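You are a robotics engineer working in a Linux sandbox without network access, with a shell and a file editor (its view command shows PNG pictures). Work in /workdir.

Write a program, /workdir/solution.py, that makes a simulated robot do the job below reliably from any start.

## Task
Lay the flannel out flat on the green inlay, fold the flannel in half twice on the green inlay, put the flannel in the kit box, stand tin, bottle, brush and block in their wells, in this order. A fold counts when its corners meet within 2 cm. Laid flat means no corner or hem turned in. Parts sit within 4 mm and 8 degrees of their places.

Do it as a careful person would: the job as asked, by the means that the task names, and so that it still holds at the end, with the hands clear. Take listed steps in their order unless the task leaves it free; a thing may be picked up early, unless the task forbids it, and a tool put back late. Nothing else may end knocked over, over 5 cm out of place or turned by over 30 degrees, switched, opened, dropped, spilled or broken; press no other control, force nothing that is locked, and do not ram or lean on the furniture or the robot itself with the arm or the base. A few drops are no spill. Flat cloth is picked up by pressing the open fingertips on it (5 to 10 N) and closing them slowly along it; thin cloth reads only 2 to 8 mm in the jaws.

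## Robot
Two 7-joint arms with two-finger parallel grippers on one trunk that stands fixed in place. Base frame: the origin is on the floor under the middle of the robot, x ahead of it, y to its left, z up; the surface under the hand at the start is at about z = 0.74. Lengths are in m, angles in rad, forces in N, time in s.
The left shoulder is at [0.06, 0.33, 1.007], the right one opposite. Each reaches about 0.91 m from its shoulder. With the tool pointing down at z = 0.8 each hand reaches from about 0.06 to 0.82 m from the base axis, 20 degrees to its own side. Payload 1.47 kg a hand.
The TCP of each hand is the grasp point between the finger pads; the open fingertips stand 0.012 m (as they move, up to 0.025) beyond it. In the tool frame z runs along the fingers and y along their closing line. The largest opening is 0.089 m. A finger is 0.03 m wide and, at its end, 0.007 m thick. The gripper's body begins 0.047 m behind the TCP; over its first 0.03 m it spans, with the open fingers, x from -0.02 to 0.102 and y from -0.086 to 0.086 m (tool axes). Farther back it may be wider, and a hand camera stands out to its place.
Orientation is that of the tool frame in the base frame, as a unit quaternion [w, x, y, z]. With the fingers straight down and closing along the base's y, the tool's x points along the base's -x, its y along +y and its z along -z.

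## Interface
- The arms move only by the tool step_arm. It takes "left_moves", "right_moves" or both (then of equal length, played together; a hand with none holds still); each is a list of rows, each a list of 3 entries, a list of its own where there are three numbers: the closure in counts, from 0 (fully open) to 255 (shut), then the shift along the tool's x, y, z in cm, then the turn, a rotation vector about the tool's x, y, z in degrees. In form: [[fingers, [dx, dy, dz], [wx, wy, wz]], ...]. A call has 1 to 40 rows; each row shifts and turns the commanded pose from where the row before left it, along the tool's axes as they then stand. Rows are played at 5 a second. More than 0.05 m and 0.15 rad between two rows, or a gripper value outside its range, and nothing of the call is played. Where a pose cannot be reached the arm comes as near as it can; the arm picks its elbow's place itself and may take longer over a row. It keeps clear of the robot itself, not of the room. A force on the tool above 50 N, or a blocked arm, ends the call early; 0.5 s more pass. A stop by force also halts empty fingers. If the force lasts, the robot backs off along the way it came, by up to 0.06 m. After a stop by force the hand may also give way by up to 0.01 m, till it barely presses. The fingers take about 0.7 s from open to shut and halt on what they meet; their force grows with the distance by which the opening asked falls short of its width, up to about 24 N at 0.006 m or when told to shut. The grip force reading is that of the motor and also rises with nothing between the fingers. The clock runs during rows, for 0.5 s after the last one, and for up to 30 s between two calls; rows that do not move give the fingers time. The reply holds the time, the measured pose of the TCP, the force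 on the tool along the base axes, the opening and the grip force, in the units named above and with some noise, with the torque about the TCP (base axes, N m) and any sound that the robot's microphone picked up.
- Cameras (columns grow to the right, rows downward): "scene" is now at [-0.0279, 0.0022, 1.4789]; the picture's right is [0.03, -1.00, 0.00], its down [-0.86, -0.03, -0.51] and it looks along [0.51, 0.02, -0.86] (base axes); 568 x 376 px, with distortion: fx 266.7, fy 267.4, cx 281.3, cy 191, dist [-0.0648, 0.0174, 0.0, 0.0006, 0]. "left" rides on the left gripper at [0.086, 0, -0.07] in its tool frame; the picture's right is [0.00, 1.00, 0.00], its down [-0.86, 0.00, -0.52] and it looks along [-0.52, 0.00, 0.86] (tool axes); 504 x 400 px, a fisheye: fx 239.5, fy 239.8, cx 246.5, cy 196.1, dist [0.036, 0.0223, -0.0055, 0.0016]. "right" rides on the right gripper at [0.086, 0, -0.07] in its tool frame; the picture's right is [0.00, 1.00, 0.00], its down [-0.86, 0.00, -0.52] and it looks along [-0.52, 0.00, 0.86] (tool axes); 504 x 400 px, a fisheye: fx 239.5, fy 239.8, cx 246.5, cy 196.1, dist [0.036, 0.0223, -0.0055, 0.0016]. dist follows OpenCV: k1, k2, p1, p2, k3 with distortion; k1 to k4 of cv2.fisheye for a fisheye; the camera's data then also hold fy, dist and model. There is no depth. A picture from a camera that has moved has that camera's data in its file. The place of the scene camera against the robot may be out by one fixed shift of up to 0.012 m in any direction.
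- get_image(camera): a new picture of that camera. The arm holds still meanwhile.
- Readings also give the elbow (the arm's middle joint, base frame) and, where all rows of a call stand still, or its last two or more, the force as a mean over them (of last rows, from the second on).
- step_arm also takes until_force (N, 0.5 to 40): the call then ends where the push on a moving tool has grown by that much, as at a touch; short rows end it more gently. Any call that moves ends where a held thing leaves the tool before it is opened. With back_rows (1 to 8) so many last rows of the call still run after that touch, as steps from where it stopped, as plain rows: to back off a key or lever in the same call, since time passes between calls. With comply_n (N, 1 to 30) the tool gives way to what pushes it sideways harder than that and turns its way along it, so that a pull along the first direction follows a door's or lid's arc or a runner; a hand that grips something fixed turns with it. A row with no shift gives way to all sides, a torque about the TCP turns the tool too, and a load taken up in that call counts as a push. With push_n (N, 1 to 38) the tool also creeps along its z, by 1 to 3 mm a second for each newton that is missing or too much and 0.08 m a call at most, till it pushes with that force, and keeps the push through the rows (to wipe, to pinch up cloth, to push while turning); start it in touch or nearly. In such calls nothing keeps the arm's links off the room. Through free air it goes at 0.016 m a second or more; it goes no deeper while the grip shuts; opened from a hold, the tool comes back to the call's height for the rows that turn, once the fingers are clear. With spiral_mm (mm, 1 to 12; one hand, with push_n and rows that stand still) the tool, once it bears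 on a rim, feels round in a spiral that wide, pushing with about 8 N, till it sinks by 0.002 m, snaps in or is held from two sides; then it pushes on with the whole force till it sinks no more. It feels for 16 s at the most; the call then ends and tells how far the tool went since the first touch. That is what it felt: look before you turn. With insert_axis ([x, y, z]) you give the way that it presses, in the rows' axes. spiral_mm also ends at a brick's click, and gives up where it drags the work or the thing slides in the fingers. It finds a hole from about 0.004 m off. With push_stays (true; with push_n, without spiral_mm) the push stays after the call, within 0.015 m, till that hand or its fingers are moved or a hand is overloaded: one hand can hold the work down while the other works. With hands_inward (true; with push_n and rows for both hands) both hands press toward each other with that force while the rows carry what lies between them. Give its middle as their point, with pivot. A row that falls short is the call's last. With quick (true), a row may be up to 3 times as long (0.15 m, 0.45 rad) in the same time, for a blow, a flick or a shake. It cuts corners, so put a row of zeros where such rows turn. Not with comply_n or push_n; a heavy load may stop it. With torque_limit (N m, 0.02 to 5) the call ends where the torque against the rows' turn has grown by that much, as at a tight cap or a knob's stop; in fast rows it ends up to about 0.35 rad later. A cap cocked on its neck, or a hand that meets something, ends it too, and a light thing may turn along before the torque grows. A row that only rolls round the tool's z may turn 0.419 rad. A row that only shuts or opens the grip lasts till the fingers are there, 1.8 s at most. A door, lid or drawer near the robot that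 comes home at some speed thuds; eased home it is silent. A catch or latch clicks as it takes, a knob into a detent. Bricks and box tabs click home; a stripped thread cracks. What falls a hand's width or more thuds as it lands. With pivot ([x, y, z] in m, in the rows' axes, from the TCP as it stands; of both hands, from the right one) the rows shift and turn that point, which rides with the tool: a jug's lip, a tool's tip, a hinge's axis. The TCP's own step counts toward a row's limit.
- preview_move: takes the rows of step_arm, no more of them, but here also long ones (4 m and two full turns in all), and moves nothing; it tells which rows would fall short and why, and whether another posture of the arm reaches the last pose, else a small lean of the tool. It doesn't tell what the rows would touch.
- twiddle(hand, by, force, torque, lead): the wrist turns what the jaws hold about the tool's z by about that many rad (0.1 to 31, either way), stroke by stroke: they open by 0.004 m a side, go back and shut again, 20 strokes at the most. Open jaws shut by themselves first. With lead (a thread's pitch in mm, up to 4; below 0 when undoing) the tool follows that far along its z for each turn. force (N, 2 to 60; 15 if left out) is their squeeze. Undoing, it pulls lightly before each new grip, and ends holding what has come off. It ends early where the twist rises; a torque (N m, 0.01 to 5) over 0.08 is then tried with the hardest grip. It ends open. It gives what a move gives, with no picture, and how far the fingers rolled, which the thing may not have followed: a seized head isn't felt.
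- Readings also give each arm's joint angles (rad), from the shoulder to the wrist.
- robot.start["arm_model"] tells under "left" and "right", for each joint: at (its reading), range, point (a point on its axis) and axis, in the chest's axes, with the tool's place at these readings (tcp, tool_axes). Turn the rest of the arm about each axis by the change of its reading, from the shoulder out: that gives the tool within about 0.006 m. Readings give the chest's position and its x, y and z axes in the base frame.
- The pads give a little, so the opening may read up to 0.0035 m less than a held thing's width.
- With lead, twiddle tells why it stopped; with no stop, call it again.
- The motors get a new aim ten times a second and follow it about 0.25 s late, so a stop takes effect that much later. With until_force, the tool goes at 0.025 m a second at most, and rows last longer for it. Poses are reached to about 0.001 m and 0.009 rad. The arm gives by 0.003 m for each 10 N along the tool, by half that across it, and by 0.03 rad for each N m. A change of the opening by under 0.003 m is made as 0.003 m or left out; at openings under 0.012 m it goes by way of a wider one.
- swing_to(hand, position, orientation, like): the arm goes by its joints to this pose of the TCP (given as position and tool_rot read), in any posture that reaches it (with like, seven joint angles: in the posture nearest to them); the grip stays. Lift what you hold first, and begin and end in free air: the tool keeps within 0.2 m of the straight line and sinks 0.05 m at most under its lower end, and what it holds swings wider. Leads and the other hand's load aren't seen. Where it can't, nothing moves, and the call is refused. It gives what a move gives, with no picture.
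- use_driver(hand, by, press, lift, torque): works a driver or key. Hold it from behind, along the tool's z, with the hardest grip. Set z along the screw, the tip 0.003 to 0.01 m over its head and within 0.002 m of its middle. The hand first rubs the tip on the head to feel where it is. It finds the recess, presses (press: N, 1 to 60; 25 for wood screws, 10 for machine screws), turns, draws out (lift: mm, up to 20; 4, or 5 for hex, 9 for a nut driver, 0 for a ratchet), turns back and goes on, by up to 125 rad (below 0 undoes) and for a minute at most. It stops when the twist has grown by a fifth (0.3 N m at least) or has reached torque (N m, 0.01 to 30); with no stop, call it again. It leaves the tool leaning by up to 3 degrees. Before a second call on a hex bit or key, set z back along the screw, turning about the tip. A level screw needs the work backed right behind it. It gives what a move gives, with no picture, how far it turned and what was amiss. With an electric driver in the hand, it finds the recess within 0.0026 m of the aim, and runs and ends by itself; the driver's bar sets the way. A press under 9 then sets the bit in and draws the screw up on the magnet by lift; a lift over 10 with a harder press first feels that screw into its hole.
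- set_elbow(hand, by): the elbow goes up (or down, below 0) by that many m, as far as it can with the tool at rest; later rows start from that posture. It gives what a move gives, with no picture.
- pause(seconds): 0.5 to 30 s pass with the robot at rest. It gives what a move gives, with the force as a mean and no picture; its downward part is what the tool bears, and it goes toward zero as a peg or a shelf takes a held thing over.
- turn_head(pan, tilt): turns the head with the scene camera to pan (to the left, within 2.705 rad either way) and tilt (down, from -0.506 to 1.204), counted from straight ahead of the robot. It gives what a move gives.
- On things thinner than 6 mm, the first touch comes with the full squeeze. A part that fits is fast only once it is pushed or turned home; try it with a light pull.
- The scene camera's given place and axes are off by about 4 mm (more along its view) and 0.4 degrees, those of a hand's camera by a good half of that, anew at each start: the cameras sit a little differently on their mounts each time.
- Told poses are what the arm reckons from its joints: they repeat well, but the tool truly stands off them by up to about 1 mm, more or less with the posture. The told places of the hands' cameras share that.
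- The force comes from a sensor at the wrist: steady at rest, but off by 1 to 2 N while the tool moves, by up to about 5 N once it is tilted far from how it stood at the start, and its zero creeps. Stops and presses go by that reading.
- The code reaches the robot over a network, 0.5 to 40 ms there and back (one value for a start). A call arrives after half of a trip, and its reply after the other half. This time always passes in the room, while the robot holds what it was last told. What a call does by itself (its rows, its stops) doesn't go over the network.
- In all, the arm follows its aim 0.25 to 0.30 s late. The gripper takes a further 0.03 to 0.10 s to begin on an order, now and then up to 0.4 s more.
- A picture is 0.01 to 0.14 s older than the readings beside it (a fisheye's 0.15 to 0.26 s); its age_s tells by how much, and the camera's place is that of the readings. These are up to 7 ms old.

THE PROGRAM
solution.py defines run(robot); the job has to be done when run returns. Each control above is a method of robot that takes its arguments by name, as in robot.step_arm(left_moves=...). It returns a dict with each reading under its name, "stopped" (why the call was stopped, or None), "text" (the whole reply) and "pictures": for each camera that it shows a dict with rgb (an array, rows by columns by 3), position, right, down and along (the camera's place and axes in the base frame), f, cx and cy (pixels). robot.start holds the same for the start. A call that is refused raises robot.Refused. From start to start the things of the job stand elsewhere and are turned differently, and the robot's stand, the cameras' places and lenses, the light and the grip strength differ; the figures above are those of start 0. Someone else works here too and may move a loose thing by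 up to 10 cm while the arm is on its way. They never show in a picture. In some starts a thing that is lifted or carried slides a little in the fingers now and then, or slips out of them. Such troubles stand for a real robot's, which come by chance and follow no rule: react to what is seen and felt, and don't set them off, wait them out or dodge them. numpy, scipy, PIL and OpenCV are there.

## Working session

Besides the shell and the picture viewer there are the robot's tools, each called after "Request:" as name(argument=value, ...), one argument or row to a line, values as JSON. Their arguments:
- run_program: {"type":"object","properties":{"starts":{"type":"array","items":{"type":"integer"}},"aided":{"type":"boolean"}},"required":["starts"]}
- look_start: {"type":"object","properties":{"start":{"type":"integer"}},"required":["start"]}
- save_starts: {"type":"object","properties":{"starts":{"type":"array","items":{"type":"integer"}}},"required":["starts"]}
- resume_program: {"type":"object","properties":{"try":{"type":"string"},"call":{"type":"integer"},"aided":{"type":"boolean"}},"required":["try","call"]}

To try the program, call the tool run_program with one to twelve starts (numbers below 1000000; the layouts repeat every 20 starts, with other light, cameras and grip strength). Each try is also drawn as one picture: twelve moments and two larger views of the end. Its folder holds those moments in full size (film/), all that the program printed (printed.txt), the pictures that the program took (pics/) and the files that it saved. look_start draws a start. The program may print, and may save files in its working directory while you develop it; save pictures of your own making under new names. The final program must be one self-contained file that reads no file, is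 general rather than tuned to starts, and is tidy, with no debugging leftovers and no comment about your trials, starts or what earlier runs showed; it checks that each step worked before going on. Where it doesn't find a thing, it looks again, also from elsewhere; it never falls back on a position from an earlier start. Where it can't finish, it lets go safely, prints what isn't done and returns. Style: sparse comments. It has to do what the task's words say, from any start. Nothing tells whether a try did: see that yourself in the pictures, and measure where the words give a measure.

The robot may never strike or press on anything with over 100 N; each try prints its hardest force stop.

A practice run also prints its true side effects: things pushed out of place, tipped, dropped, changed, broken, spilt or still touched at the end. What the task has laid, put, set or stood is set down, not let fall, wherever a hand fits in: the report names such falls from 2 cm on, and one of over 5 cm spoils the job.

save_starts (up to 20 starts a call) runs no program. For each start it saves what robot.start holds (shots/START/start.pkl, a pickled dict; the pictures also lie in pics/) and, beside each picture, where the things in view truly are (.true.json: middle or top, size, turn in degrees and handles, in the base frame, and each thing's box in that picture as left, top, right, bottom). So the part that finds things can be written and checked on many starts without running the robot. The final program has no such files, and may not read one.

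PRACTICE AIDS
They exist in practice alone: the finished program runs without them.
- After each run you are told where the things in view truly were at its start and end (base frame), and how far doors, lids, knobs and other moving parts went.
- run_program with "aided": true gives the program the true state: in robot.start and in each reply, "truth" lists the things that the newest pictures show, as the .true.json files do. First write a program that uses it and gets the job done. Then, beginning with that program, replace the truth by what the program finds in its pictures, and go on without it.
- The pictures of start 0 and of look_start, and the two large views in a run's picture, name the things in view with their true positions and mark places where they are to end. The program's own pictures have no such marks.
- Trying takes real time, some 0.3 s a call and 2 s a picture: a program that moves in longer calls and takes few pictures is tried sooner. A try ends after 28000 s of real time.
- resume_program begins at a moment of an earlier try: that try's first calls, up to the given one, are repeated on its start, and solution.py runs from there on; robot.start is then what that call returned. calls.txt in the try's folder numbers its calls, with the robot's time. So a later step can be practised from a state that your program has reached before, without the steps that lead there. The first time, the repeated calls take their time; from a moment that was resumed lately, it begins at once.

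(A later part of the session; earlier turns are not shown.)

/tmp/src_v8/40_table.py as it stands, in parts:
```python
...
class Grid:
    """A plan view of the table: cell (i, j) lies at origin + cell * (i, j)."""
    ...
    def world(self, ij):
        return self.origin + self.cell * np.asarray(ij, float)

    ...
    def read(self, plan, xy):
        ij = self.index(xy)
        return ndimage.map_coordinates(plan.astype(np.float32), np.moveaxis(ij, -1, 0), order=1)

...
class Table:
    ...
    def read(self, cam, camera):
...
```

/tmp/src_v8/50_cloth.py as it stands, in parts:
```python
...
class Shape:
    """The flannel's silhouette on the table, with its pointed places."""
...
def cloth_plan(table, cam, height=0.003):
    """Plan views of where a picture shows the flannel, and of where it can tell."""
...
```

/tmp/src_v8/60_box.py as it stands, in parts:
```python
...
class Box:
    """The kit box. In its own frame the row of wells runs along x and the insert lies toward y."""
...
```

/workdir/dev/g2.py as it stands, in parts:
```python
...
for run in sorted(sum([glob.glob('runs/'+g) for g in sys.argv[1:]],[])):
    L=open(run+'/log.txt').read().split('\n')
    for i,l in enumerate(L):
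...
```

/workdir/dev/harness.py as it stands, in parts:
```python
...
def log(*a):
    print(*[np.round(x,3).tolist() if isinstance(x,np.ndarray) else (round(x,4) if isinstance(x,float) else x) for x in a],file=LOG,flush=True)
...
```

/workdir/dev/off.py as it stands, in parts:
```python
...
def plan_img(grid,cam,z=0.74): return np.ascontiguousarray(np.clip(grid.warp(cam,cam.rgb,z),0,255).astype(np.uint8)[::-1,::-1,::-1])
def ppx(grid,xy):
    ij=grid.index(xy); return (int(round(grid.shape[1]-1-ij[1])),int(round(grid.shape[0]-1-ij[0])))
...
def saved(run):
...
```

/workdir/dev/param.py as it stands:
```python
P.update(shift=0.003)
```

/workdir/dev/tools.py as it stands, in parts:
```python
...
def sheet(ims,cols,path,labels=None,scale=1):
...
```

```bash
cd /workdir; cat dev/h2.py; cat dev/harness.py; cat dev/cn.py; cat src/50_cloth.py
```

```text
FULL={'tin':'polish tin','bottle':'cleaner bottle','brush':'round brush','block':'buffing block'}
def cmp(th):
    x=th and true(FULL[th.kind.name])
    return th and (th.kind.name,np.round(th.mid,4).tolist(),'tilt %.1f match %.2f'%(th.tilt,th.match),x and ('err',np.round((th.mid-x['centre'])*1e3,1).tolist(),x['tilt']))
def wrapm(cls,name,after,tag=None):
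    f=getattr(cls,name)
    def g(self,*a,**k):
        if tag: STATE['tag']=tag
        r=f(self,*a,**k); after(self,r,*a); return r
    setattr(cls,name,g)
wrapm(Scene,'survey',lambda s,r,*a:log('SURVEY',s.box.mid,s.box.yaw,*[cmp(t) for t in s.things.values()]),'survey')
wrapm(Scene,'inspect',lambda s,r,*a:log('INSPECT',cmp(r)),'insp')
wrapm(Scene,'study_box',lambda s,r,*a:log('BOX',s.box.mid.round(4).tolist(),s.box.yaw,true('kit box') and true('kit box')['centre']),'box')
wrapm(Scene,'is_seated',lambda s,r,k,c:log('SEATED',r,k.name,s.box.well(k.name).round(4).tolist(),true(FULL[k.name])))
for nm in('seat','stand','lay'): wrapm(Stower,'plan_'+nm,lambda s,r,th,nm=nm:log('PLAN',nm,r and (np.round(th.held_from(*r[0]).axis,2).tolist(),np.round(r[1].mid,3).tolist(),round(aim_of(r[0][1])[0]))))
wrapm(Stower,'pick',lambda s,r,*a:log('PICK',r),'pre')
wrapm(Stower,'carry',lambda s,r,*a:log('CARRY',r))
wrapm(Stower,'insert',lambda s,r,*a:log('INSERT',r))
def cloth_obstacle(t,cam):
    m=cloth_plan(t,cam)[0]; g=t.grid; d=(ndimage.distance_transform_edt(~m)*g.cell).astype(np.float32); f=Scene.distance
    def distance(self,points,skip=None):
        ij=np.clip(np.round(g.index(points)).astype(int),0,np.array(g.shape)-1)
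        return np.minimum(f(self,points,skip),np.hypot(d[ij[...,0],ij[...,1]],np.maximum(points[...,2]-0.77,0))+0.02)
    Scene.distance=distance

import time, pickle, os
LOG=open('log.txt','w')
def log(*a):
    print(*[np.round(x,3).tolist() if isinstance(x,np.ndarray) else (round(x,4) if isinstance(x,float) else x) for x in a],file=LOG,flush=True)
SIG={0: [0.3876, 0.0573, 1.0599, 0.3857, -0.2556, 1.0872], 1: [0.3799, 0.0943, 1.0846, 0.4148, -0.2048, 1.0568], 2: [0.4628, -0.0019, 1.0597, 0.3746, -0.272, 1.0838], 3: [0.4435, 0.131, 0.9928, 0.4373, -0.3595, 1.0657], 4: [0.5456, 0.023, 1.0247, 0.4425, -0.3324, 1.0427], 5: [0.458, 0.0667, 1.0228, 0.4466, -0.4063, 1.0471], 6: [0.459, 0.1976, 1.0661, 0.4168, -0.201, 1.0218], 7: [0.4353, 0.1566, 1.0369, 0.4126, -0.2095, 1.0839], 8: [0.5431, 0.2445, 0.9837, 0.4229, -0.1883, 1.0356], 9: [0.4124, 0.2106, 1.0703, 0.4273, -0.1774, 1.0203], 10: [0.4446, 0.128, 1.0173, 0.4519, -0.3261, 0.9855], 11: [0.3824, 0.0851, 1.0727, 0.4457, -0.3304, 0.9954], 12: [0.382, 0.0863, 1.0654, 0.4189, -0.1965, 1.0215], 13: [0.4242, 0.1855, 1.0547, 0.4494, -0.2082, 0.9867], 14: [0.4311, 0.1686, 1.0001, 0.5445, -0.2361, 0.9974], 15: [0.4528, 0.096, 1.0515, 0.4699, -0.4212, 1.0164], 16: [0.3804, 0.0925, 1.0735, 0.4689, -0.2561, 1.003], 17: [0.3783, 0.1026, 1.0764, 0.4141, -0.206, 1.0503], 18: [0.445, 0.1275, 1.0225, 0.4028, -0.2274, 1.0442], 19: [0.4343, 0.158, 0.996, 0.4686, -0.256, 0.9996]}
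def layout(robot):
    v=np.array(robot.start['left_position']+robot.start['right_position'])
    return min(SIG,key=lambda k:np.linalg.norm(v-SIG[k]))
STATE={'n':0,'truth':None,'tag':'','t0':time.time()}
_call=Rig.call
def call(self,name,**k):
    t=time.time(); STATE['n']+=1
    try: r=_call(self,name,**k)
    except self.robot.Refused as e:
        log('#',STATE['n'],name,'REFUSED',e); raise
    if r.get('truth'): STATE['truth']=r['truth']
    extra=[l for l in r['text'].split('head pan')[-1].split('\n')[1:] if not l.startswith('stopped')] if 'head pan' in r['text'] else ''
    hs=[h for h in HANDS if h+'_moves' in k or k.get('hand')==h]
    log('#',STATE['n'],name,k.get('camera',''),'t=%s'%r.get('t'),'(%.0f)'%(time.time()-t),(r.get('stopped') or '')[:110],extra or '',
        *['%s %s F%s w%s/%s'%(h[0],r[h+'_position'],r[h+'_force'],r[h+'_gripper_width'],r[h+'_finger_force']) for h in hs if h+'_position' in r])
    if name=='get_image':
        pickle.dump({'pic':r['pictures'][k['camera']],'cam':k['camera'],'truth':r.get('truth'),'last':{a:b for a,b in self.now.items() if a not in('pictures','arm_model')}},open('p%03d_%s.pkl'%(STATE['n'],STATE['tag'] or k['camera']),'wb'))
    return r
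Rig.call=call
_play=Rig.play
def play(self,poses,**k):
    why=_play(self,poses,**k)
    off={h:norm(self.place(h)-p[-1][0]) for h,p in poses.items()}
    if not why and max(off.values())>0.004 and not k.get('push_n'): log('   SHORT',{h:round(v,3) for h,v in off.items()},[l for l in self.now['text'].split('\n') if not l.startswith(('left_','right_','chest','head','t:'))],*[self.joints(h) for h in off])
    return why
Rig.play=play
def true(name,top=False):
    for x in STATE['truth'] or []:
        if x['name']==name and (name!='kit box' or ('top' in x)==top): return x
def corners(say=True):
    f=true('flannel')
    if f and say: log('   TRUE cloth',f['own_corners'],f['lies_open'],f['top_z'],{k:v for k,v in f.items() if k not in('own_corners','lies_open','top_z','name','corners','centre')})
    return f and np.array(f['own_corners'])
def snap(rig,cam,tag):
    STATE['tag']=tag; c=rig.look(cam); STATE['tag']=''; return c
def boot(robot,n):
    "rig and table at a resumed moment of start n"
    s=pickle.load(open('/workdir/shots/%d/start.pkl'%n,'rb'))
    robot.start.setdefault('arm_model',s['arm_model'])
    if 'left_position' not in robot.start: robot.start.update(robot.pause(seconds=0.5))
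    rig=Rig(robot); t=Table(rig); t.survey(t.read(Cam(s['pictures']['scene']),'scene')); STATE['truth']=robot.start.get('truth'); return rig,t
def save_state(scene):
    t=scene.table
    pickle.dump({'table':{k:v for k,v in t.__dict__.items() if k not in('rig','grid')},'wall':t.rig.wall,'box':(scene.box.mid,scene.box.yaw,scene.box.z),'things':[(x.kind.name,x.mid,x.axes) for x in scene.things.values()]},open('state.pkl','wb'))
def boot2(robot,run):
    n=int(run.split('start')[-1])%20
    rig,t=boot(robot,n); s=pickle.load(open('/workdir/runs/%s/state.pkl'%run,'rb')); t.__dict__.update(s['table']); rig.wall=s['wall']
    sc=Scene(t); sc.box=Box(*s['box']); K={k.name:k for k in KINDS}; sc.things={n:Thing(K[n],m,a) for n,m,a in s['things']}
    return rig,t,sc
def variant():
    "next number from a counter shared by parallel tries"
    for k in range(100):
        try: os.mkdir('/workdir/state/v%d'%k); return k
        except FileExistsError: pass
exec(open('/workdir/dev/off.py').read())
# close-up ortho of folded stacks: cn.py run:call[:staterun] ...
ims=[];lb=[]
for a in sys.argv[1:]:
    p=a.split(':'); run=glob.glob('runs/'+p[0]+'*')[0]; st=glob.glob('runs/'+(p[2] if len(p)>2 else p[0])+'*')[0]
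    t,_=saved(st); d=pickle.load(open(glob.glob(run+'/p%03d_*.pkl'%int(p[1]))[0],'rb')); t.rig.now=d['last']; c=t.read(Cam(d['pic']),d['cam'])
    x=[x for x in d['truth'] or [] if x['name']=='flannel']; C=np.array(x[0]['own_corners']); m=C.mean(0)[:2]+(0.075,-0.075)
    g=Grid(m-0.12,m+0.12,0.0005); z=C[:,2].mean(); im=plan_img(g,c,z)
    for k,q in enumerate(C): cv2.circle(im,ppx(g,q),3,(0,0,255),1); cv2.putText(im,str(k),np.add(ppx(g,q),4),0,0.4,(255,0,0))
    mask=cloth_plan(t,c,z-0.74)[0]
    if mask.any():
        s=Shape(t.grid,mask); cv2.polylines(im,[np.int32([ppx(g,q) for q in Quad(s).corners])],True,(255,0,255),1)
        for q in s.line: cv2.circle(im,ppx(g,q),0,(0,0,0),1)
    ims.append(im); lb.append(a)
sheet(ims,min(3,len(ims)),'/tmp/a.png',lb,1)
SIDE = 0.312


class Shape:
    """The flannel's silhouette on the table, with its pointed places."""

    def __init__(self, grid, mask):
        self.grid, self.mask = grid, mask
        self.area = mask.sum() * grid.cell ** 2
        self.mid = grid.xy[mask].mean(0)
        line = ndimage.gaussian_filter1d(grid.outline(mask), 1.0, axis=0, mode='wrap')
        if np.sum(line[:, 0] * np.roll(line[:, 1], -1) - line[:, 1] * np.roll(line[:, 0], -1)) < 0:
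            line = line[::-1]
        arc = np.r_[0, np.cumsum(np.linalg.norm(np.diff(line, axis=0, append=line[:1]), axis=1))]
        even = np.arange(0, arc[-1], 0.002)
        self.line = np.stack([np.interp(even, arc, np.r_[c, c[0]]) for c in line.T], -1)

    def cover(self, xy, radius):
        offsets = self.grid.cell * (np.argwhere(disc(radius / self.grid.cell)) - np.ceil(radius / self.grid.cell))
        return float(self.grid.read(self.mask, xy + offsets).mean())

    def nearest(self, xy):
        return self.line[np.argmin(np.linalg.norm(self.line - xy, axis=1))]

    def tips(self, widest=140):
        """Convex vertices as (place, inward direction, angle)."""
        a, b = np.roll(self.line, 11, 0) - self.line, np.roll(self.line, -11, 0) - self.line
        angle = np.degrees(np.arctan2(b[:, 0] * a[:, 1] - b[:, 1] * a[:, 0], np.sum(a * b, 1))) % 360
        peaks = np.flatnonzero((angle == ndimage.minimum_filter1d(angle, 19, mode='wrap')) & (angle < widest))
        return [(self.line[i], unit(unit(a[i]) + unit(b[i])), angle[i]) for i in peaks]

    def bulge(self, a, b):
        """How far the outline strays from the straight line between two of its points."""
        i, j = sorted(np.argmin(np.linalg.norm(self.line - end, axis=1)) for end in (a, b))
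        off = np.abs((self.line - a) @ across(unit(b - a)))
        return min(off[i:j + 1].max(), np.r_[off[j:], off[:i + 1]].max())

    def pinch_near(self, xy, closing, opening, share=0.6):
        """The pinch nearest to a place at which both fingertips stand on cloth."""
        steps = np.arange(-0.06, 0.0601, 0.002)
        spots = xy + np.stack(np.meshgrid(steps, steps), -1).reshape(-1, 2)
        pad = np.array([u * across(closing) + v * closing for u in np.linspace(-0.014, 0.014, 8) for v in (-0.002, 0.002)])
        stand = [self.grid.read(self.mask, spots[:, None] + pad + s * (opening / 2 + 0.003) * closing).mean(1)
                 for s in (-1, 1)]
        cost = np.linalg.norm(spots - xy, axis=1) + 0.3 * np.maximum(share - np.minimum(*stand), 0)
        return spots[np.argmin(cost)]


class Quad:
    """The four-sided figure that fits a silhouette, with its corners counterclockwise."""

    def __init__(self, shape):
        line = np.roll(shape.line, -np.argmax(np.linalg.norm(shape.line - shape.mid, axis=1)), 0)
        opposite = np.argmax(np.linalg.norm(line - line[0], axis=1))
        off = (line - line[0]) @ across(line[opposite] - line[0])
        ends = [0, np.argmin(off[:opposite]), opposite, opposite + np.argmax(off[opposite:]), len(line)]
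        edges = []
        for i, j in zip(ends, ends[1:]):
            part = line[np.linspace(0.9 * i + 0.1 * j, 0.1 * i + 0.9 * j, 60).astype(int) % len(line)]
            normal = np.linalg.svd(part - part.mean(0))[2][1]
            edges.append(np.r_[normal, normal @ part.mean(0)])
        pairs = np.stack([np.roll(edges, 1, 0), edges], 1)
        self.corners = np.array([np.linalg.lstsq(pair[:, :2], pair[:, 2], rcond=None)[0] for pair in pairs])
        following = np.roll(self.corners, -1, 0)
        self.mid, self.middles = self.corners.mean(0), (self.corners + following) / 2
        self.sides = np.linalg.norm(following - self.corners, axis=1)
        self.diagonals = np.linalg.norm(self.corners[:2] - self.corners[2:], axis=1)
        ways = (following - self.corners) / self.sides[:, None]
        self.outward = np.array([unit(way) for way in np.roll(ways, 1, 0) - ways])
        self.gaps = np.array([np.linalg.norm(line - corner, axis=1).min() for corner in self.corners])
        self.blunt = self.gaps.max()
        self.stray = np.abs(line @ np.array(edges)[:, :2].T - np.array(edges)[:, 2]).min(1).max()

    def corner_at(self, xy):
        return int(np.argmin(np.linalg.norm(self.corners - xy, axis=1)))

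    def facing(self, direction):
        """The number of the side that faces most toward a direction."""
        return int(np.argmax([unit(middle - self.mid) @ direction for middle in self.middles]))


def cloth_plan(table, cam, height=0.003):
    """Plan views of where a picture shows the flannel, and of where it can tell."""
    grid, z = table.grid, table.z + height
    sure = (cam.blue < -0.52) & (cam.red > 0.2) & (cam.red < 0.56) & (cam.value > 25) & ~cam.hidden
    likely = (cam.red > 0.19) & (cam.blue < -0.2) & (cam.value > 12) & ~cam.hidden
    sure, likely = (grid.warp(cam, image, z) > 0.5 for image in (sure, likely))
    on_inlay = np.all((grid.xy > table.low + 0.006) & (grid.xy < table.high - 0.006), -1)
    sure = largest(grow(shrink(sure, 1), 2)) & sure
    mask = sure | (likely & on_inlay & grow(sure, 5))
    mask = ndimage.binary_fill_holes(shrink(grow(mask, 1.5), 1.5))
    return largest(mask), grid.warp(cam, cam.hidden, z, 1.0) < 0.5
```

```bash
cd /workdir; cat dev/off.py; cat > /tmp/ib.py <<'EOF'
exec(open('/workdir/dev/off.py').read())
ims=[];lb=[]
for run in sum([sorted(glob.glob('runs/'+g)) for g in sys.argv[1].split(',')],[]):
    L=open(run+'/log.txt').read().split('\n')
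    for i,l in enumerate(L):
        if l.startswith('INBOX'):
            v=[x for x in L[:i] if x.startswith('VIEW')]; n=int(v[-1].split()[1]); n0=int(v[-2].split()[1])
            if float(l.split('[')[1].split(',')[1][:-1])>0.2: continue
            t,rd=saved(run)
            for nn in (n0,n):
                c=rd(nn); s=Shape(t.grid,cloth_plan(t,c,0.012)[0])
                box=Box(*pickle.load(open(run+'/state.pkl','rb'))['box']); bay=box.world(Box.BAY) if nn==n else s.mid
                g=Grid(bay-0.13,bay+0.13,0.0007); im=plan_img(g,c,0.754 if nn==n else .748)
                for k,q in enumerate(c.C): cv2.circle(im,ppx(g,q),3,(0,0,255),1); cv2.putText(im,str(k),np.add(ppx(g,q),4),0,0.4,(255,0,0))
                for q in s.line: cv2.circle(im,ppx(g,q),0,(0,0,0),1)
                ims.append(im); lb.append(run[5:]+' top %.3f yaw %d'%(c.fl['top_z'],box.yaw))
sheet(ims,4,'/tmp/a.png',lb,1)
EOF
python /tmp/ib.py '065_*'
```

```text
import glob
for f in sorted(glob.glob('/workdir/src/*.py')): exec(open(f).read())
exec(open('/workdir/dev/tools.py').read().replace("exec(open('/workdir/dev/cam.py').read())",""))
class Fake:
    Refused=Exception
    def __init__(s,i): s.start=pickle.load(open(f'/workdir/shots/{i}/start.pkl','rb'))
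    def get_image(s,camera): return {'pictures':s.start['pictures']}
def plan_img(grid,cam,z=0.74): return np.ascontiguousarray(np.clip(grid.warp(cam,cam.rgb,z),0,255).astype(np.uint8)[::-1,::-1,::-1])
def ppx(grid,xy):
    ij=grid.index(xy); return (int(round(grid.shape[1]-1-ij[1])),int(round(grid.shape[0]-1-ij[0])))
def plans(pattern,cols,G=None,scale=1,path='/tmp/a.png',tags=None):
    "ortho views of saved pictures with true corners"
    ims=[];lb=[]
    for run in sorted(glob.glob(pattern),key=lambda s:int(s.split('start')[-1])):
        n=int(run.split('start')[-1]); g=np.array(truth(n%20)['green inlay']['top'][:2]); grid=Grid(g-[0.27,0.27],g+[0.25,0.29],0.002); row=[]
        for f,d in pk(run+'/p*.pkl'):
            tag=f.split('_')[-1][:-4]
            if tags and not any(tag.startswith(x) for x in tags): continue
            c=Cam(d['pic']); im=plan_img(grid,c)
            if tag=='taut': im=cv2.resize(c.rgb[:,60:460,::-1],grid.shape[::-1])
            else:
              for x in d['truth'] or []:
                if x['name']=='flannel':
                    for k,p in enumerate(x['own_corners']): cv2.circle(im,ppx(grid,p),4,(0,0,255),1); cv2.putText(im,str(k),np.add(ppx(grid,p),4),0,0.4,(255,0,0))
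            row.append((im,f.split('start')[1][:-4] if tag!='start' else str(n)))
        row=row[:cols]; row+=[(np.zeros((9,9,3),np.uint8),'')]*(cols-len(row))
        ims+=[r[0] for r in row]; lb+=[r[1] for r in row]
    return ims,lb
def replay(run):
    "table with calibration from a survey run, and a reader of its pictures"
    n=int(run.split('start')[-1])%20; f=Fake(n); rig=Rig(f); t=Table(rig); t.survey(t.read(Cam(f.start['pictures']['scene']),'scene'))
    def rd(d):
        rig.now=d['last']; return t.read(Cam(d['pic']),d['cam'])
    t.fit_mounts([(d['cam'],rd(d)) for f,d in pk(run+'/p*_cal*.pkl')])
    return t,rd
def saved(run):
    "table with the run's saved calibration, and a reader of its pictures"
    n=int(run.split('start')[-1])%20; f=Fake(n); rig=Rig(f); t=Table(rig); t.survey(t.read(Cam(f.start['pictures']['scene']),'scene'))
    t.__dict__.update(pickle.load(open(run+'/state.pkl','rb'))['table'])
    def rd(k):
        d=pickle.load(open(glob.glob(run+'/p%03d_*.pkl'%k)[0],'rb')); rig.now=d['last']; c=t.read(Cam(d['pic']),d['cam'])
        x=[x for x in d['truth'] or [] if x['name']=='flannel']; c.C=np.array(x[0]['own_corners']) if x else None; c.fl=x and x[0]; c.last=d['last']; return c
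    return t,rd
```

View /tmp/a.png

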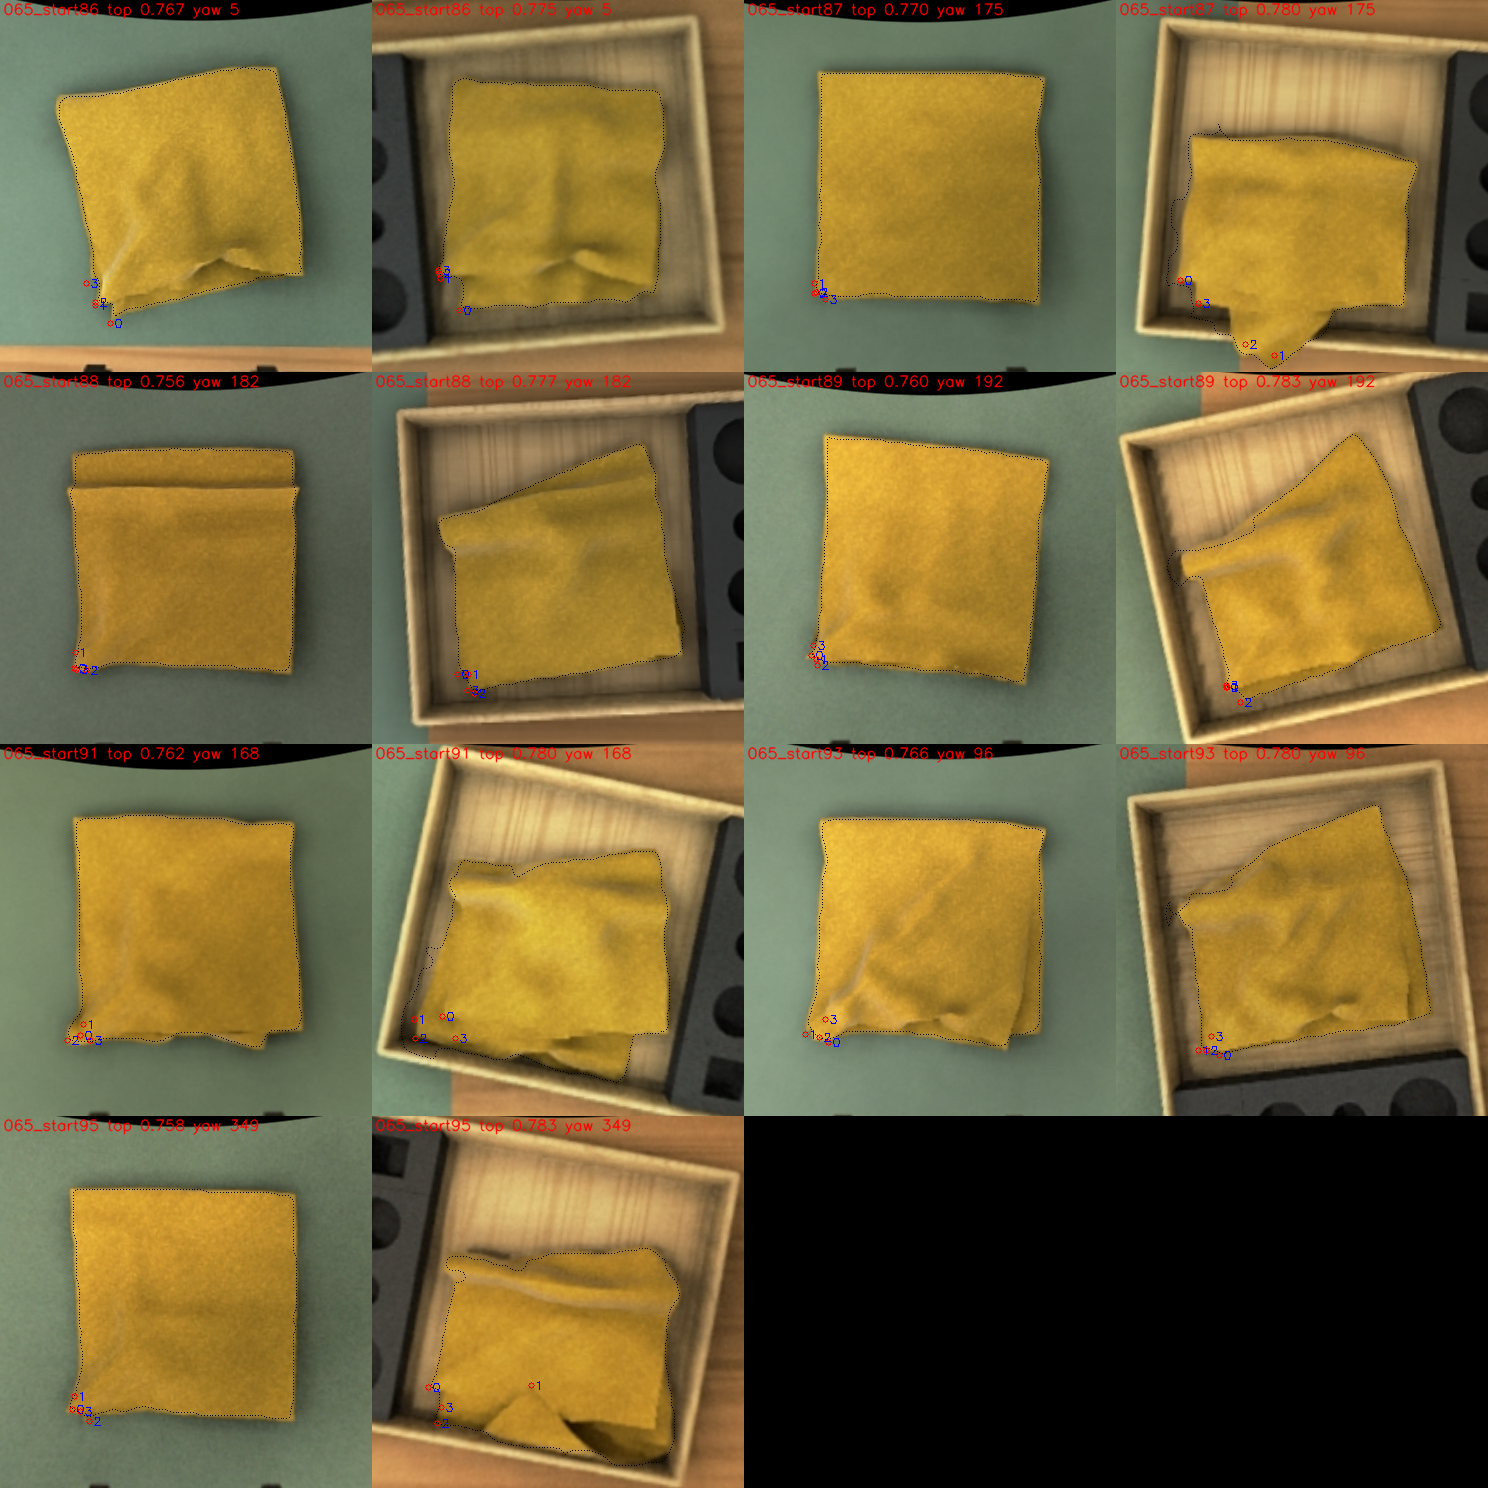

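```bash
cd /workdir; for r in 019 049 050 051 052 053 054 055 056 057 058 059 060 061; do for d in runs/${r}_*; do echo "== $d $(ls $d/*.pkl | xargs -n1 basename | tr '\n' ' ' | cut -c1-150)"; grep -vE "^#|^VIEW" $d/log.txt | cut -c1-170 | head -9; done; done 2>/dev/null | head -150; ls dev
```

```text
== runs/019_start8 p001_see.pkl p002_see.pkl p005_shut.pkl p007_pinched.pkl p008_pinched.pkl p010_hang.pkl p013_inbox.pkl p015_free.pkl p018_end.pkl 
left 0.584 [0.582, 0.223]
right 0.57 [0.569, 0.085]
   TRUE cloth [[0.419, 0.236, 0.743], [0.423, 0.232, 0.741], [0.43, 0.238, 0.741], [0.431, 0.24, 0.747]] 0.26 0.761 {}
  gap 0.0443
   TRUE cloth [[0.417, 0.243, 0.742], [0.42, 0.239, 0.741], [0.428, 0.244, 0.741], [0.431, 0.247, 0.747]] 0.25 0.762 {}
  gap 0.0397
   SHORT {'left': 0.005, 'right': 0.005} ["left joints allow a turn about the tool's z of: [5.411, -1.92]", "right joints allow a turn about the tool's z of: [1.222, -5.9
   TRUE cloth [[0.412, 0.244, 0.742], [0.415, 0.24, 0.741], [0.422, 0.246, 0.741], [0.428, 0.248, 0.747]] 0.23 0.8 {}
  gap 0.0401
== runs/049_start47 p003_over.pkl p008_pinched.pkl p010_hang.pkl p015_over.pkl p017_hover.pkl p018_hover.pkl p027_over.pkl 
{'run': '048_start47', 'W': 0.075, 'F': 10, 'inset': 0.015, 'box': True, 'dz': -0.012, 'SW': 0.036}
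C once xy 318 [[293, 211, 6], [299, 210, 4], [582, 343, 1], [578, 343, 3]]
choose 0
   SHORT {'left': 0.005, 'right': 0.009} ["left joints allow a turn about the tool's z of: [4.712, -1.396]", "right joints allow a turn about the tool's z of: [1.396, -5.
PINCH 7 True [0.004, 0.0044]
C pinched xy 235 [[332, 233, 6], [336, 231, 4], [547, 328, 1], [538, 326, 4]]
along hem [-45.0, -42.0, 38.0, 43.0] z0 [0.746, 0.744, 0.741, 0.743]
C hang xy 30 [[286, 228, 40], [295, 223, 35], [305, 213, 33], [315, 220, 45]]
C fold2 xy 25 [[422, 231, 6], [422, 226, 4], [425, 206, 1], [439, 217, 1]]
== runs/050_start47 p003_over.pkl p008_pinched.pkl p010_hang.pkl p011_hang.pkl p012_hang.pkl p014_down.pkl p018_over.pkl 
{'run': '048_start47', 'W': 0.075, 'F': 10, 'inset': 0.015, 'box': False, 'dz': -0.012, 'SW': 0.036, 'far': 0.144, 'shift': 0.002, 'lay': 'edge', 'roll': 0, 'grow': 0.0, 
C once xy 318 [[293, 211, 6], [299, 210, 4], [582, 343, 1], [578, 343, 3]]
path [([0.17, 0.15], 0.195, 10), ([0.17, 0.15], 0.085, 10), ([0.26, 0.15], 0.074, 7.0), ([0.34, 0.15], 0.034, 3.0), ([0.52, 0.15], 0.028, 0), ([0.55, 0.15], 0.006, 0)]
   SHORT {'left': 0.006, 'right': 0.009} ["left joints allow a turn about the tool's z of: [4.712, -1.396]", "right joints allow a turn about the tool's z of: [1.396, -5.
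PINCH 7 True [0.0032, 0.0032]
C pinched xy 230 [[340, 237, 6], [346, 237, 4], [552, 327, 1], [545, 326, 4]]
along hem [-54.0, -54.0, 34.0, 37.0]
C hang xy 27 [[152, 233, 80], [158, 227, 80], [163, 212, 50], [177, 223, 65]]
C down xy 29 [[438, 234, 9], [442, 229, 6], [416, 216, 2], [433, 224, 2]]
== runs/051_start47 p003_over.pkl p008_pinched.pkl p010_hang.pkl p011_hang.pkl p012_hang.pkl p014_down.pkl p018_over.pkl 
{'run': '048_start47', 'W': 0.075, 'F': 10, 'inset': 0.015, 'box': False, 'dz': -0.012, 'SW': 0.036, 'far': 0.144, 'shift': 0.002, 'lay': 'flat', 'roll': 40, 'grow': 0.0,
C once xy 318 [[293, 211, 6], [299, 210, 4], [582, 343, 1], [578, 343, 3]]
path [([0.31, 0.15], 0.163, 40), ([0.31, 0.15], 0.138, 40), ([0.41, 0.15], 0.103, 40), ([0.48, 0.15], 0.058, 28.0), ([0.53, 0.15], 0.033, 12.0), ([0.55, 0.15], 0.008, 0)]
   SHORT {'left': 0.006, 'right': 0.008} ["left joints allow a turn about the tool's z of: [4.712, -1.396]", "right joints allow a turn about the tool's z of: [1.396, -5.
PINCH 7 True [0.004, 0.0027]
C pinched xy 230 [[337, 241, 6], [341, 239, 4], [550, 328, 1], [544, 327, 3]]
along hem [-53.0, -50.0, 35.0, 38.0]
C hang xy 36 [[272, 234, 59], [283, 229, 54], [299, 212, 18], [306, 222, 36]]
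C down xy 33 [[438, 235, 7], [437, 229, 6], [412, 215, 3], [441, 231, 1]]
== runs/052_start47 p003_over.pkl p007_ridge.pkl p008_ridge.pkl p010_pinched.pkl p012_hang.pkl p017_over.pkl 
{'run': '048_start47', 'W': 0.07, 'F': 10, 'inset': 0.015, 'box': False, 'dz': -0.012, 'SW': 0.036, 'far': 0.144, 'shift': 0.0, 'lay': 'flat', 'roll': 10, 'grow': 0.0, 'a
C once xy 318 [[293, 211, 6], [299, 210, 4], [582, 343, 1], [578, 343, 3]]
path [([0.28, 0.15], 0.163, 10), ([0.28, 0.15], 0.138, 10), ([0.38, 0.15], 0.103, 14.5), ([0.45, 0.15], 0.058, 20.5), ([0.5, 0.15], 0.033, 25), ([0.52, 0.15], 0.008, 25)]
widths [0.0172, 0.0176] [0.0, 0.1]
C pinched xy 265 [[317, 225, 6], [323, 225, 4], [559, 334, 1], [555, 333, 4]]
along hem [-28.0, -28.0, 25.0, 25.0]
C hang xy 33 [[254, 236, 42], [262, 230, 40], [274, 226, 20], [287, 231, 34]]
C fold2 xy 18 [[394, 233, 12], [396, 229, 9], [381, 226, 3], [398, 233, 3]]
FOLDED 2 True
== runs/053_start60 p005_cal.pkl p007_cal.pkl p009_cal.pkl p011_cal.pkl p013_cal.pkl p015_cal.pkl p017_cal.pkl p020_cal.pkl p022_cal.pkl p024_cal.pkl p026_cal.pkl p028_ca
SURVEY [0.375, -0.276] 251.5208 ('tin', [0.6229, -0.3252, 0.7644], 'tilt 1.2 match 0.71', ('err', [0.9, -0.2, 1.4], 0)) ('bottle', [0.6239, -0.4112, 0.7511], 'tilt 97.3 m
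variant 10
   SHORT {'left': 0.004} ["left joints allow a turn about the tool's z of: [1.396, -4.538]"] [0.801, -0.01, -0.042, 2.604, 0.009, 0.543, -1.597]
PINCH 47 True [0.002]
DRAW 49 True
   SHORT {'right': 0.006} ["right joints allow a turn about the tool's z of: [4.189, -3.142]"] [0.374, 0.442, 0.34, 1.998, -0.216, 0.735, -0.387]
PINCH 56 True [0.002]
NOTE E28
LAID 59 True 0.346
== runs/053_start61 p003_cal.pkl p005_cal.pkl p007_cal.pkl p009_cal.pkl p011_cal.pkl p013_cal.pkl p015_cal.pkl p019_cal.pkl p021_cal.pkl p023_cal.pkl p025_cal.pkl p027_ca
SURVEY [0.387, -0.173] 91.7727 ('tin', [0.6336, -0.2271, 0.7636], 'tilt 0.7 match 0.77', ('err', [-0.4, 0.9, 0.6], 0)) ('bottle', [0.5836, -0.3065, 0.7832], 'tilt 1.8 mat
variant 7
   SHORT {'left': 0.006} ["left joints allow a turn about the tool's z of: [1.396, -5.061]"] [0.965, -0.188, -0.195, 2.798, -0.068, 0.524, -1.791]
PINCH 46 True [0.002]
DRAW 48 True
   SHORT {'right': 0.007} ["right joints allow a turn about the tool's z of: [4.014, -2.967]"] [0.513, 0.728, 0.375, 1.546, -0.316, 0.923, -0.314]
PINCH 55 True [0.0024]
NOTE E28
LAID 58 True 0.3
== runs/053_start62 p003_cal.pkl p005_cal.pkl p007_cal.pkl p009_cal.pkl p011_cal.pkl p013_cal.pkl p015_cal.pkl p019_cal.pkl p021_cal.pkl p023_cal.pkl p025_cal.pkl p027_ca
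SURVEY [0.423, -0.313] 270.3047 ('tin', [0.6193, -0.354, 0.768], 'tilt 3.1 match 0.83', ('err', [-1.7, 1.0, 5.0], 0)) ('bottle', [0.6154, -0.4713, 0.7535], 'tilt 96.9 mat
variant 6
   SHORT {'left': 0.006} ["left joints allow a turn about the tool's z of: [2.793, -4.712]"] [0.869, 0.363, 0.059, 2.089, -0.04, 0.689, -0.93]
PINCH 46 True [0.0019]
DRAW 48 True
   SHORT {'right': 0.005} ["right joints allow a turn about the tool's z of: [3.665, -3.316]"] [0.225, 0.326, 0.429, 2.183, -0.223, 0.672, -0.354]
PINCH 55 True [0.0019]
NOTE E10
LAID 58 True 0.348
== runs/053_start63 p003_cal.pkl p005_cal.pkl p007_cal.pkl p009_cal.pkl p011_cal.pkl p013_cal.pkl p015_cal.pkl p018_cal.pkl p020_cal.pkl p022_cal.pkl p024_cal.pkl p026_ca
SURVEY [0.379, -0.304] 335.0416 ('tin', [0.6056, -0.276, 0.7634], 'tilt 2.9 match 0.75', ('err', [-1.4, 1.0, 0.4], 0)) ('bottle', [0.5754, -0.3455, 0.7846], 'tilt 1.3 mat
variant 0
   SHORT {'left': 0.005} ["left joints allow a turn about the tool's z of: [0.873, -5.236]"] [0.88, 0.066, 0.01, 2.508, 0.0, 0.567, -2.168]
PINCH 45 True [0.002]
DRAW 47 True
   SHORT {'left': 0.005} ["left joints allow a turn about the tool's z of: [1.396, -4.538]"] [0.269, -0.005, 0.18, 2.597, 0.012, 0.546, -1.634]
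PINCH 56 True [0.0028]
DRAW 58 True
   SHORT {'right': 0.006} ["right joints allow a turn about the tool's z of: [3.665, -3.665]"] [0.562, 0.607, 0.405, 1.759, -0.307, 0.833, 0.206]
== runs/053_start64 p003_cal.pkl p005_cal.pkl p007_cal.pkl p009_cal.pkl p011_cal.pkl p013_cal.pkl p015_cal.pkl p019_cal.pkl p021_cal.pkl p023_cal.pkl p025_cal.pkl p027_ca
SURVEY [0.361, -0.279] 175.4103 ('tin', [0.5415, -0.3, 0.7606], 'tilt 9.9 match 0.97', ('err', [0.5, -0.0, 0.6], 10)) ('bottle', [0.5442, -0.2018, 0.7781], 'tilt 0.8 matc
variant 8
   SHORT {'left': 0.004} ["left joints allow a turn about the tool's z of: [1.396, -4.712]"] [0.979, -0.106, -0.065, 2.709, -0.017, 0.536, -1.593]
PINCH 49 True [0.002]
DRAW 51 True
PINCH 60 True [0.0029]
DRAW 62 True
   SHORT {'right': 0.006} ["right joints allow a turn about the tool's z of: [3.665, -2.967]"] [0.639, 1.018, 0.426, 1.03, -0.389, 1.166, -0.241]
PINCH 69 True [0.0029]
== runs/053_start65 p005_cal.pkl p007_cal.pkl p009_cal.pkl p011_cal.pkl p013_cal.pkl p015_cal.pkl p017_cal.pkl p020_cal.pkl p022_cal.pkl p024_cal.pkl p026_cal.pkl p028_ca
SURVEY [0.47, -0.371] 270.845 ('tin', [0.7042, -0.3347, 0.7644], 'tilt 3.5 match 0.73', ('err', [0.2, 2.3, 1.4], 0)) ('bottle', [0.6293, -0.4218, 0.7692], 'tilt 64.2 matc
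variant 1
   SHORT {'left': 0.006} ["left joints allow a turn about the tool's z of: [2.443, -4.712]"] [0.836, 0.602, 0.007, 1.703, -0.009, 0.833, -1.208]
PINCH 50 True [0.002]
DRAW 52 True
   SHORT {'right': 0.006} ["right joints allow a turn about the tool's z of: [4.189, -3.142]"] [0.272, 0.621, 0.429, 1.738, -0.321, 0.85, -0.332]
PINCH 59 True [0.0079]
NOTE E10
LAID 62 True 0.291
== runs/053_start66 p005_cal.pkl p007_cal.pkl p009_cal.pkl p011_cal.pkl p013_cal.pkl p015_cal.pkl p017_cal.pkl p020_cal.pkl p022_cal.pkl p024_cal.pkl p026_cal.pkl p028_ca
SURVEY [0.54, -0.176] 5.2023 ('tin', [0.7208, -0.1903, 0.7623], 'tilt 7.8 match 0.77', ('err', [-0.2, 2.7, -0.7], 0)) ('bottle', [0.7515, -0.2711, 0.7837], 'tilt 1.8 matc
variant 5
   SHORT {'left': 0.005} ["left joints allow a turn about the tool's z of: [1.396, -4.712]"] [0.208, 0.134, 0.288, 2.429, -0.063, 0.583, -1.646]
PINCH 48 True [0.0025]
DRAW 50 True
   SHORT {'right': 0.008} ["right joints allow a turn about the tool's z of: [3.84, -2.793]"] [0.394, 1.11, 0.588, 1.014, -0.449, 0.92, -0.464]
PINCH 57 True [0.0032]
NOTE E10
LAID 60 True 0.272
== runs/053_start67 p005_cal.pkl p007_cal.pkl p009_cal.pkl p011_cal.pkl p013_cal.pkl p015_cal.pkl p017_cal.pkl p020_cal.pkl p022_cal.pkl p024_cal.pkl p026_cal.pkl p028_ca
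SURVEY [0.4, -0.177] 175.4517 ('tin', [0.5931, -0.2522, 0.7618], 'tilt 5.9 match 0.77', ('err', [-0.9, 2.8, -1.2], 0)) ('bottle', [0.5981, -0.379, 0.7498], 'tilt 95.3 mat
variant 4
   SHORT {'left': 0.004} ["left joints allow a turn about the tool's z of: [1.222, -5.061]"] [0.932, -0.134, -0.225, 2.737, -0.047, 0.534, -1.925]
PINCH 47 True [0.002]
DRAW 49 True
   SHORT {'right': 0.007} ["right joints allow a turn about the tool's z of: [3.84, -3.142]"] [0.581, 0.812, 0.396, 1.408, -0.346, 0.988, -0.188]
PINCH 56 True [0.0024]
NOTE E10
LAID 59 True 0.307
== runs/053_start68 p005_cal.pkl p007_cal.pkl p009_cal.pkl p011_cal.pkl p013_cal.pkl p015_cal.pkl p017_cal.pkl p020_cal.pkl p022_cal.pkl p024_cal.pkl p026_cal.pkl p028_ca
SURVEY [0.424, -0.179] 182.6861 ('tin', [0.625, -0.2339, 0.7644], 'tilt 3.0 match 0.83', ('err', [-1.0, 1.1, 1.4], 0)) ('bottle', [0.719, -0.258, 0.7544], 'tilt 91.0 matc
variant 11
   SHORT {'left': 0.005} ["left joints allow a turn about the tool's z of: [1.571, -4.538]"] [0.457, -0.012, 0.093, 2.609, 0.0, 0.538, -1.492]
PINCH 48 True [0.0021]
DRAW 50 True
   SHORT {'right': 0.005} ["right joints allow a turn about the tool's z of: [4.014, -3.316]"] [0.321, 0.681, 0.614, 1.721, -0.487, 0.897, -0.061]
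PINCH 57 True [0.0027]
NOTE E10
LAID 60 True 0.349
== runs/053_start69 p005_cal.pkl p007_cal.pkl p009_cal.pkl p011_cal.pkl p013_cal.pkl p015_cal.pkl p017_cal.pkl p020_cal.pkl p022_cal.pkl p024_cal.pkl p026_cal.pkl p028_ca
SURVEY [0.45, -0.158] 192.7661 ('tin', [0.6581, -0.2894, 0.7622], 'tilt 21.3 match 0.59', ('err', [1.1, 2.6, 0.2], 15)) ('bottle', [0.7146, -0.0579, 0.7526], 'tilt 91.9 m
variant 2
   SHORT {'left': 0.005} ["left joints allow a turn about the tool's z of: [1.396, -4.538]"] [0.902, -0.042, -0.225, 2.635, -0.012, 0.548, -1.56]
PINCH 48 True [0.0021]
DRAW 50 True
   SHORT {'right': 0.006} ["right joints allow a turn about the tool's z of: [3.84, -2.793]"] [0.625, 1.079, 0.403, 0.958, -0.307, 1.028, -0.478]
PINCH 57 True [0.0035]
NOTE E10
LAID 60 True 0.231
base.py
c.py
cam.py
cn.py
dry.py
drycloth.py
dryrun.py
dryy.py
e1.py
e10.py
e11.py
e12.py
e13.py
e14.py
e15.py
e16.py
e17.py
e2.py
e3.py
e4.py
e5.py
e6.py
e7.py
e8.py
e9.py
g.py
g1.py
g2.py
h2.py
h3.py
harness.py
items.py
k.py
k2.py
kin.py
mkstate.py
noitems.py
off.py
p1.py
param.py
plancheck.py
pv.py
s.py
sp.py
st.py
tools.py
v.py
w.py
x1.py
x10.py
x11.py
x12.py
x13.py
x14.py
x2.py
x3.py
x4.py
x5.py
x6.py
x7.py
x8.py
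x9.py
y1.py
y2.py
y3.py
y4.py
y5.py
z1.py
```

```bash
cd /workdir; for d in runs/053_*; do echo "== $d"; grep -vE "^#|SHORT" $d/log.txt | grep -B7 -E "^INBOX" | grep -E "VIEW|SCOOP|INBOX|NOTE|PINCH|UNP" | cut -c1-160 | head -8; done 2>/dev/null | head -60; ls -d runs/05[4-9]* runs/06[0134]*; grep -n "def scoop" -A22 runs/053_start60/solution.py; cat dev/y5.py
```

```text
== runs/053_start60
NOTE boxmoved 139 False
VIEW 145 area 0.29 sides [165, 194, 186, 138] diag [259, 219] blunt 36 stray 22 | open 0.29 d [16, 56, 43, 112, 70, 98] 
INBOX False [0.103, 0.114]
== runs/053_start61
NOTE boxmoved 125 False
VIEW 130 area 0.28 sides [173, 185, 152, 152] diag [234, 232] blunt 21 stray 20 | open 0.28 d [13, 33, 40, 53, 30, 63] 
INBOX True [0.095, 0.093]
== runs/053_start62
NOTE boxmoved 155 False
VIEW 160 area 0.34 sides [243, 131, 139, 292] diag [336, 202] blunt 60 stray 22 | open 0.32 d [212, 22, 206, 41, 200, 221] 
INBOX False [0.162, 0.115]
== runs/053_start63
NOTE boxmoved 148 False
VIEW 154 area 0.28 sides [172, 142, 169, 174] diag [240, 223] blunt 20 stray 17 | open 0.28 d [57, 11, 64, 22, 47, 75] 
INBOX True [0.1, 0.099]
== runs/053_start64
== runs/053_start65
NOTE boxmoved 193 False
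VIEW 198 area 0.28 sides [168, 176, 173, 144] diag [236, 230] blunt 22 stray 20 | open 0.28 d [8, 64, 16, 68, 62, 71] 
INBOX True [0.098, 0.101]
== runs/053_start66
== runs/053_start67
VIEW 182 area 0.16 sides [170, 156, 55, 170] diag [220, 150] blunt 22 stray 11 | open 0.16 d [7, 56, 41, 16, 55, 16] 
INBOX False [0.087, 0.382]
NOTE box xy 56 3d 56 [[17, -1, 5], [16, -8, 7], [-35, 15, 1], [1, -4, 3]]
NOTE boxmoved 193 False
VIEW 198 area 0.28 sides [147, 161, 185, 164] diag [224, 238] blunt 17 stray 11 | open 0.26 d [58, 39, 27, 4, 24, 59] 
INBOX True [0.104, 0.103]
== runs/053_start68
NOTE boxmoved 157 False
VIEW 166 area 0.30 sides [237, 164, 119, 212] diag [303, 191] blunt 34 stray 18 | open 0.3 d [14, 149, 54, 155, 154, 154] 
INBOX False [0.142, 0.122]
== runs/053_start69
NOTE boxmoved 185 False
VIEW 190 area 0.26 sides [186, 171, 144, 145] diag [223, 232] blunt 23 stray 21 | open 0.27 d [78, 29, 19, 46, 53, 33] 
INBOX True [0.098, 0.099]
== runs/053_start70
NOTE boxmoved 161 False
VIEW 167 area 0.29 sides [128, 210, 239, 147] diag [295, 199] blunt 64 stray 27 | open 0.29 d [11, 100, 27, 105, 111, 94] 
INBOX False [0.104, 0.126]
== runs/053_start71
runs/054_start47
runs/055_start47
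runs/056_start47
runs/057_start47
runs/058_start47
runs/059_start47
runs/060_start47
runs/061_start47
runs/063_start47
runs/064_start47
2247:    def scoop(self, poses, back):
2248-        """Close on a fold from beyond it, with the inner fingers staying where they stand."""
2249-        hands = self.hands
2250-        self.rig.move(hands.ways([hands.raised(poses, 0.035, 0.036), poses]), 0.02)
2251-        hands.press(HANDS, [0.036, 0.036, 0.03, 0.025, 0.019, 0.0135, 0, 0, 0], 7, {h: 0.9 * back for h in HANDS})
2252-
2253-    def way_to_box(self, hold, start, before=(), pinch=None):
2254-        """Stages that carry the hanging flannel to the box, and stages that slide it in over the near rim."""
2255-        hands, box = self.hands, self.scene.box
2256-        bay, angles = box.world(Box.BAY), wrap(box.yaw - 85, 90) + 85 + np.array([0, 5, -5, 10, -10])
2257-        margins = [0.006] if pinch else [0.002, -0.006]
2258-        for margin, angle, height, sway, roll in itertools.product(margins, angles, (0.26, 0.22), (0, 10, 18), (0, 15, 30, 40)):
2259-            onward = toward(angle - 90)
2260-            lifted, over = (start, height, hold.angle, roll), (bay + LAY_IN_BOX[0][0] * onward, height, angle, roll)
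2261-            try:
2262-                carry = [*before, hands.pair(hold, *lifted), *hands.glide(hold, lifted, over, sway)]
2263-                lay = [hands.pair(hold, bay + u * onward, z, angle, roll * share, sway)
2264-                       for (u, z), share in zip(LAY_IN_BOX, (1.0, 0.8, 0.6, 0.4, 0.3))]
2265-            except Unreachable:
2266-                continue
2267-            if hands.feasible(carry + lay, pinch, margin):
2268-                return carry, lay
2269-        raise Unreachable('the box is out of reach')
# fold 2 with a tall ridge from a once-folded moment
P=dict(run='048_start47',shift=0.0,W=0.0866,stop=0.0135,F=10,up=0,scale=0.82,rolls=(30,22,12,0),pat=0.04,inset=0.015,shut=0.0,n=9,box=False,jog=False)
exec(open('/workdir/dev/param.py').read())
def cor(tag,rig=None,cams=('left',)):
    for c in cams if rig else (): snap(rig,c,tag)
    f=true('flannel')
    if not f: log(tag,None); return
    C=np.array(f['own_corners']); log('C',tag,'xy %.0f'%(1e3*max(norm((a-b)[:2]) for a in C for b in C)),np.round(1e3*(C-(0,0,.74))).astype(int).tolist(),'top',f['top_z'],[rig.width(h) for h in HANDS] if rig else ''); return C
WIDE0=WIDE
def gather(self,tries):
    W=P['W']; poses=tries[0]; C0=cor('before')
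    self.descend(poses,W)
    ramp_=[W,W,W,*np.linspace(W,P['stop'],P['n'])]
    if P['up']:
        self.press(HANDS,ramp_,P['F']); log('T',[self.rig.now[h+'_wrist_torque'] for h in HANDS]); C1=cor('ridge',self.rig,HANDS); log('along',np.round(1e3*(C1-C0)[:,:2]@across(STATE['e'])))
        self.lift(HANDS,P['up'],rest=1); now=self.poses()
        self.rig.move(self.ways([self.raised(now,0.0,P['shut'])]+[self.raised(now,0.03)]*2))
    else:
        self.press(HANDS,ramp_+[P['shut']],P['F']); self.lift(HANDS,0.04,rest=1)
    C1=cor('pinched',self.rig,HANDS); log('along',np.round(1e3*(C1-C0)[:,:2]@across(STATE['e'])),[self.rig.now[h+'_finger_force'] for h in HANDS])
    return True
Pincers.holding=lambda s,hands=HANDS:all(s.rig.opening[h]<0.012 and s.rig.width(h)>0.0007 for h in hands)
def fold_twice(self, shape):
    global WIDE
    quad = Quad(shape)
    k = min(np.argsort(quad.sides)[2:], key=lambda side: -quad.middles[side] @ toward(115))
    e = across(unit(quad.middles[k - 1] - quad.middles[k - 3]))
    e *= np.sign(e @ toward(115)); STATE['e']=e
    hem, fold = (quad.middles[i] + P['shift'] * across(e) for i in (k, k - 2))
    C=np.array(true('flannel')['own_corners']); log('mid err',np.round(1e3*(C[:,:2].mean(0)-hem)@across(e),1))
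    spots = [(hem - P['inset'] * e, fold + 0.013 * e)]
    mid = np.array([max(0.52, self.table.low[0] + 0.17), self.home[1] - 0.05])
    WIDE=P['W']; g=Pincers.gather; Pincers.gather=gather
    if self.drape(shape, spots, [fold_path(mid, 90, roll, P['scale']) for roll in P['rolls']], (0.02, 0), True):
        cor('laid',self.rig)
        self.pat(mid + (P['pat'], 0), toward(90))
    WIDE=WIDE0; Pincers.gather=g
    return self.overview(mid - (0.055, 0), 0.26, 0.006)
_go=Pincers.go
def go(self,*a,**k):
    r=_go(self,*a,**k)
    cor('hang' if k.get('rest') else 'down',self.rig)
    return r
Pincers.go=go
def run(robot):
    rig,t,sc=boot2(robot,P['run']); fl=Flannel(sc); hands=fl.hands; log(P)
    shape=fl.overview(fl.home+(0.01,0),0.42,0.005)
    shape=fold_twice(fl,shape); cor('fold2'); log('stagger',fl.stagger(shape))
    if P['jog']:
        shape=fl.square_up(shape); cor('jog'); log('stagger',fl.stagger(shape))
    if P['box']:
        fl.into_box(shape); shape=fl.overview(sc.box.world(Box.BAY),0.3,0.012); cor('box'); fl.is_in_box(shape)
    print(*[l for l in open('log.txt') if not l.startswith(('#','   ','{','C before'))],sep='')
```

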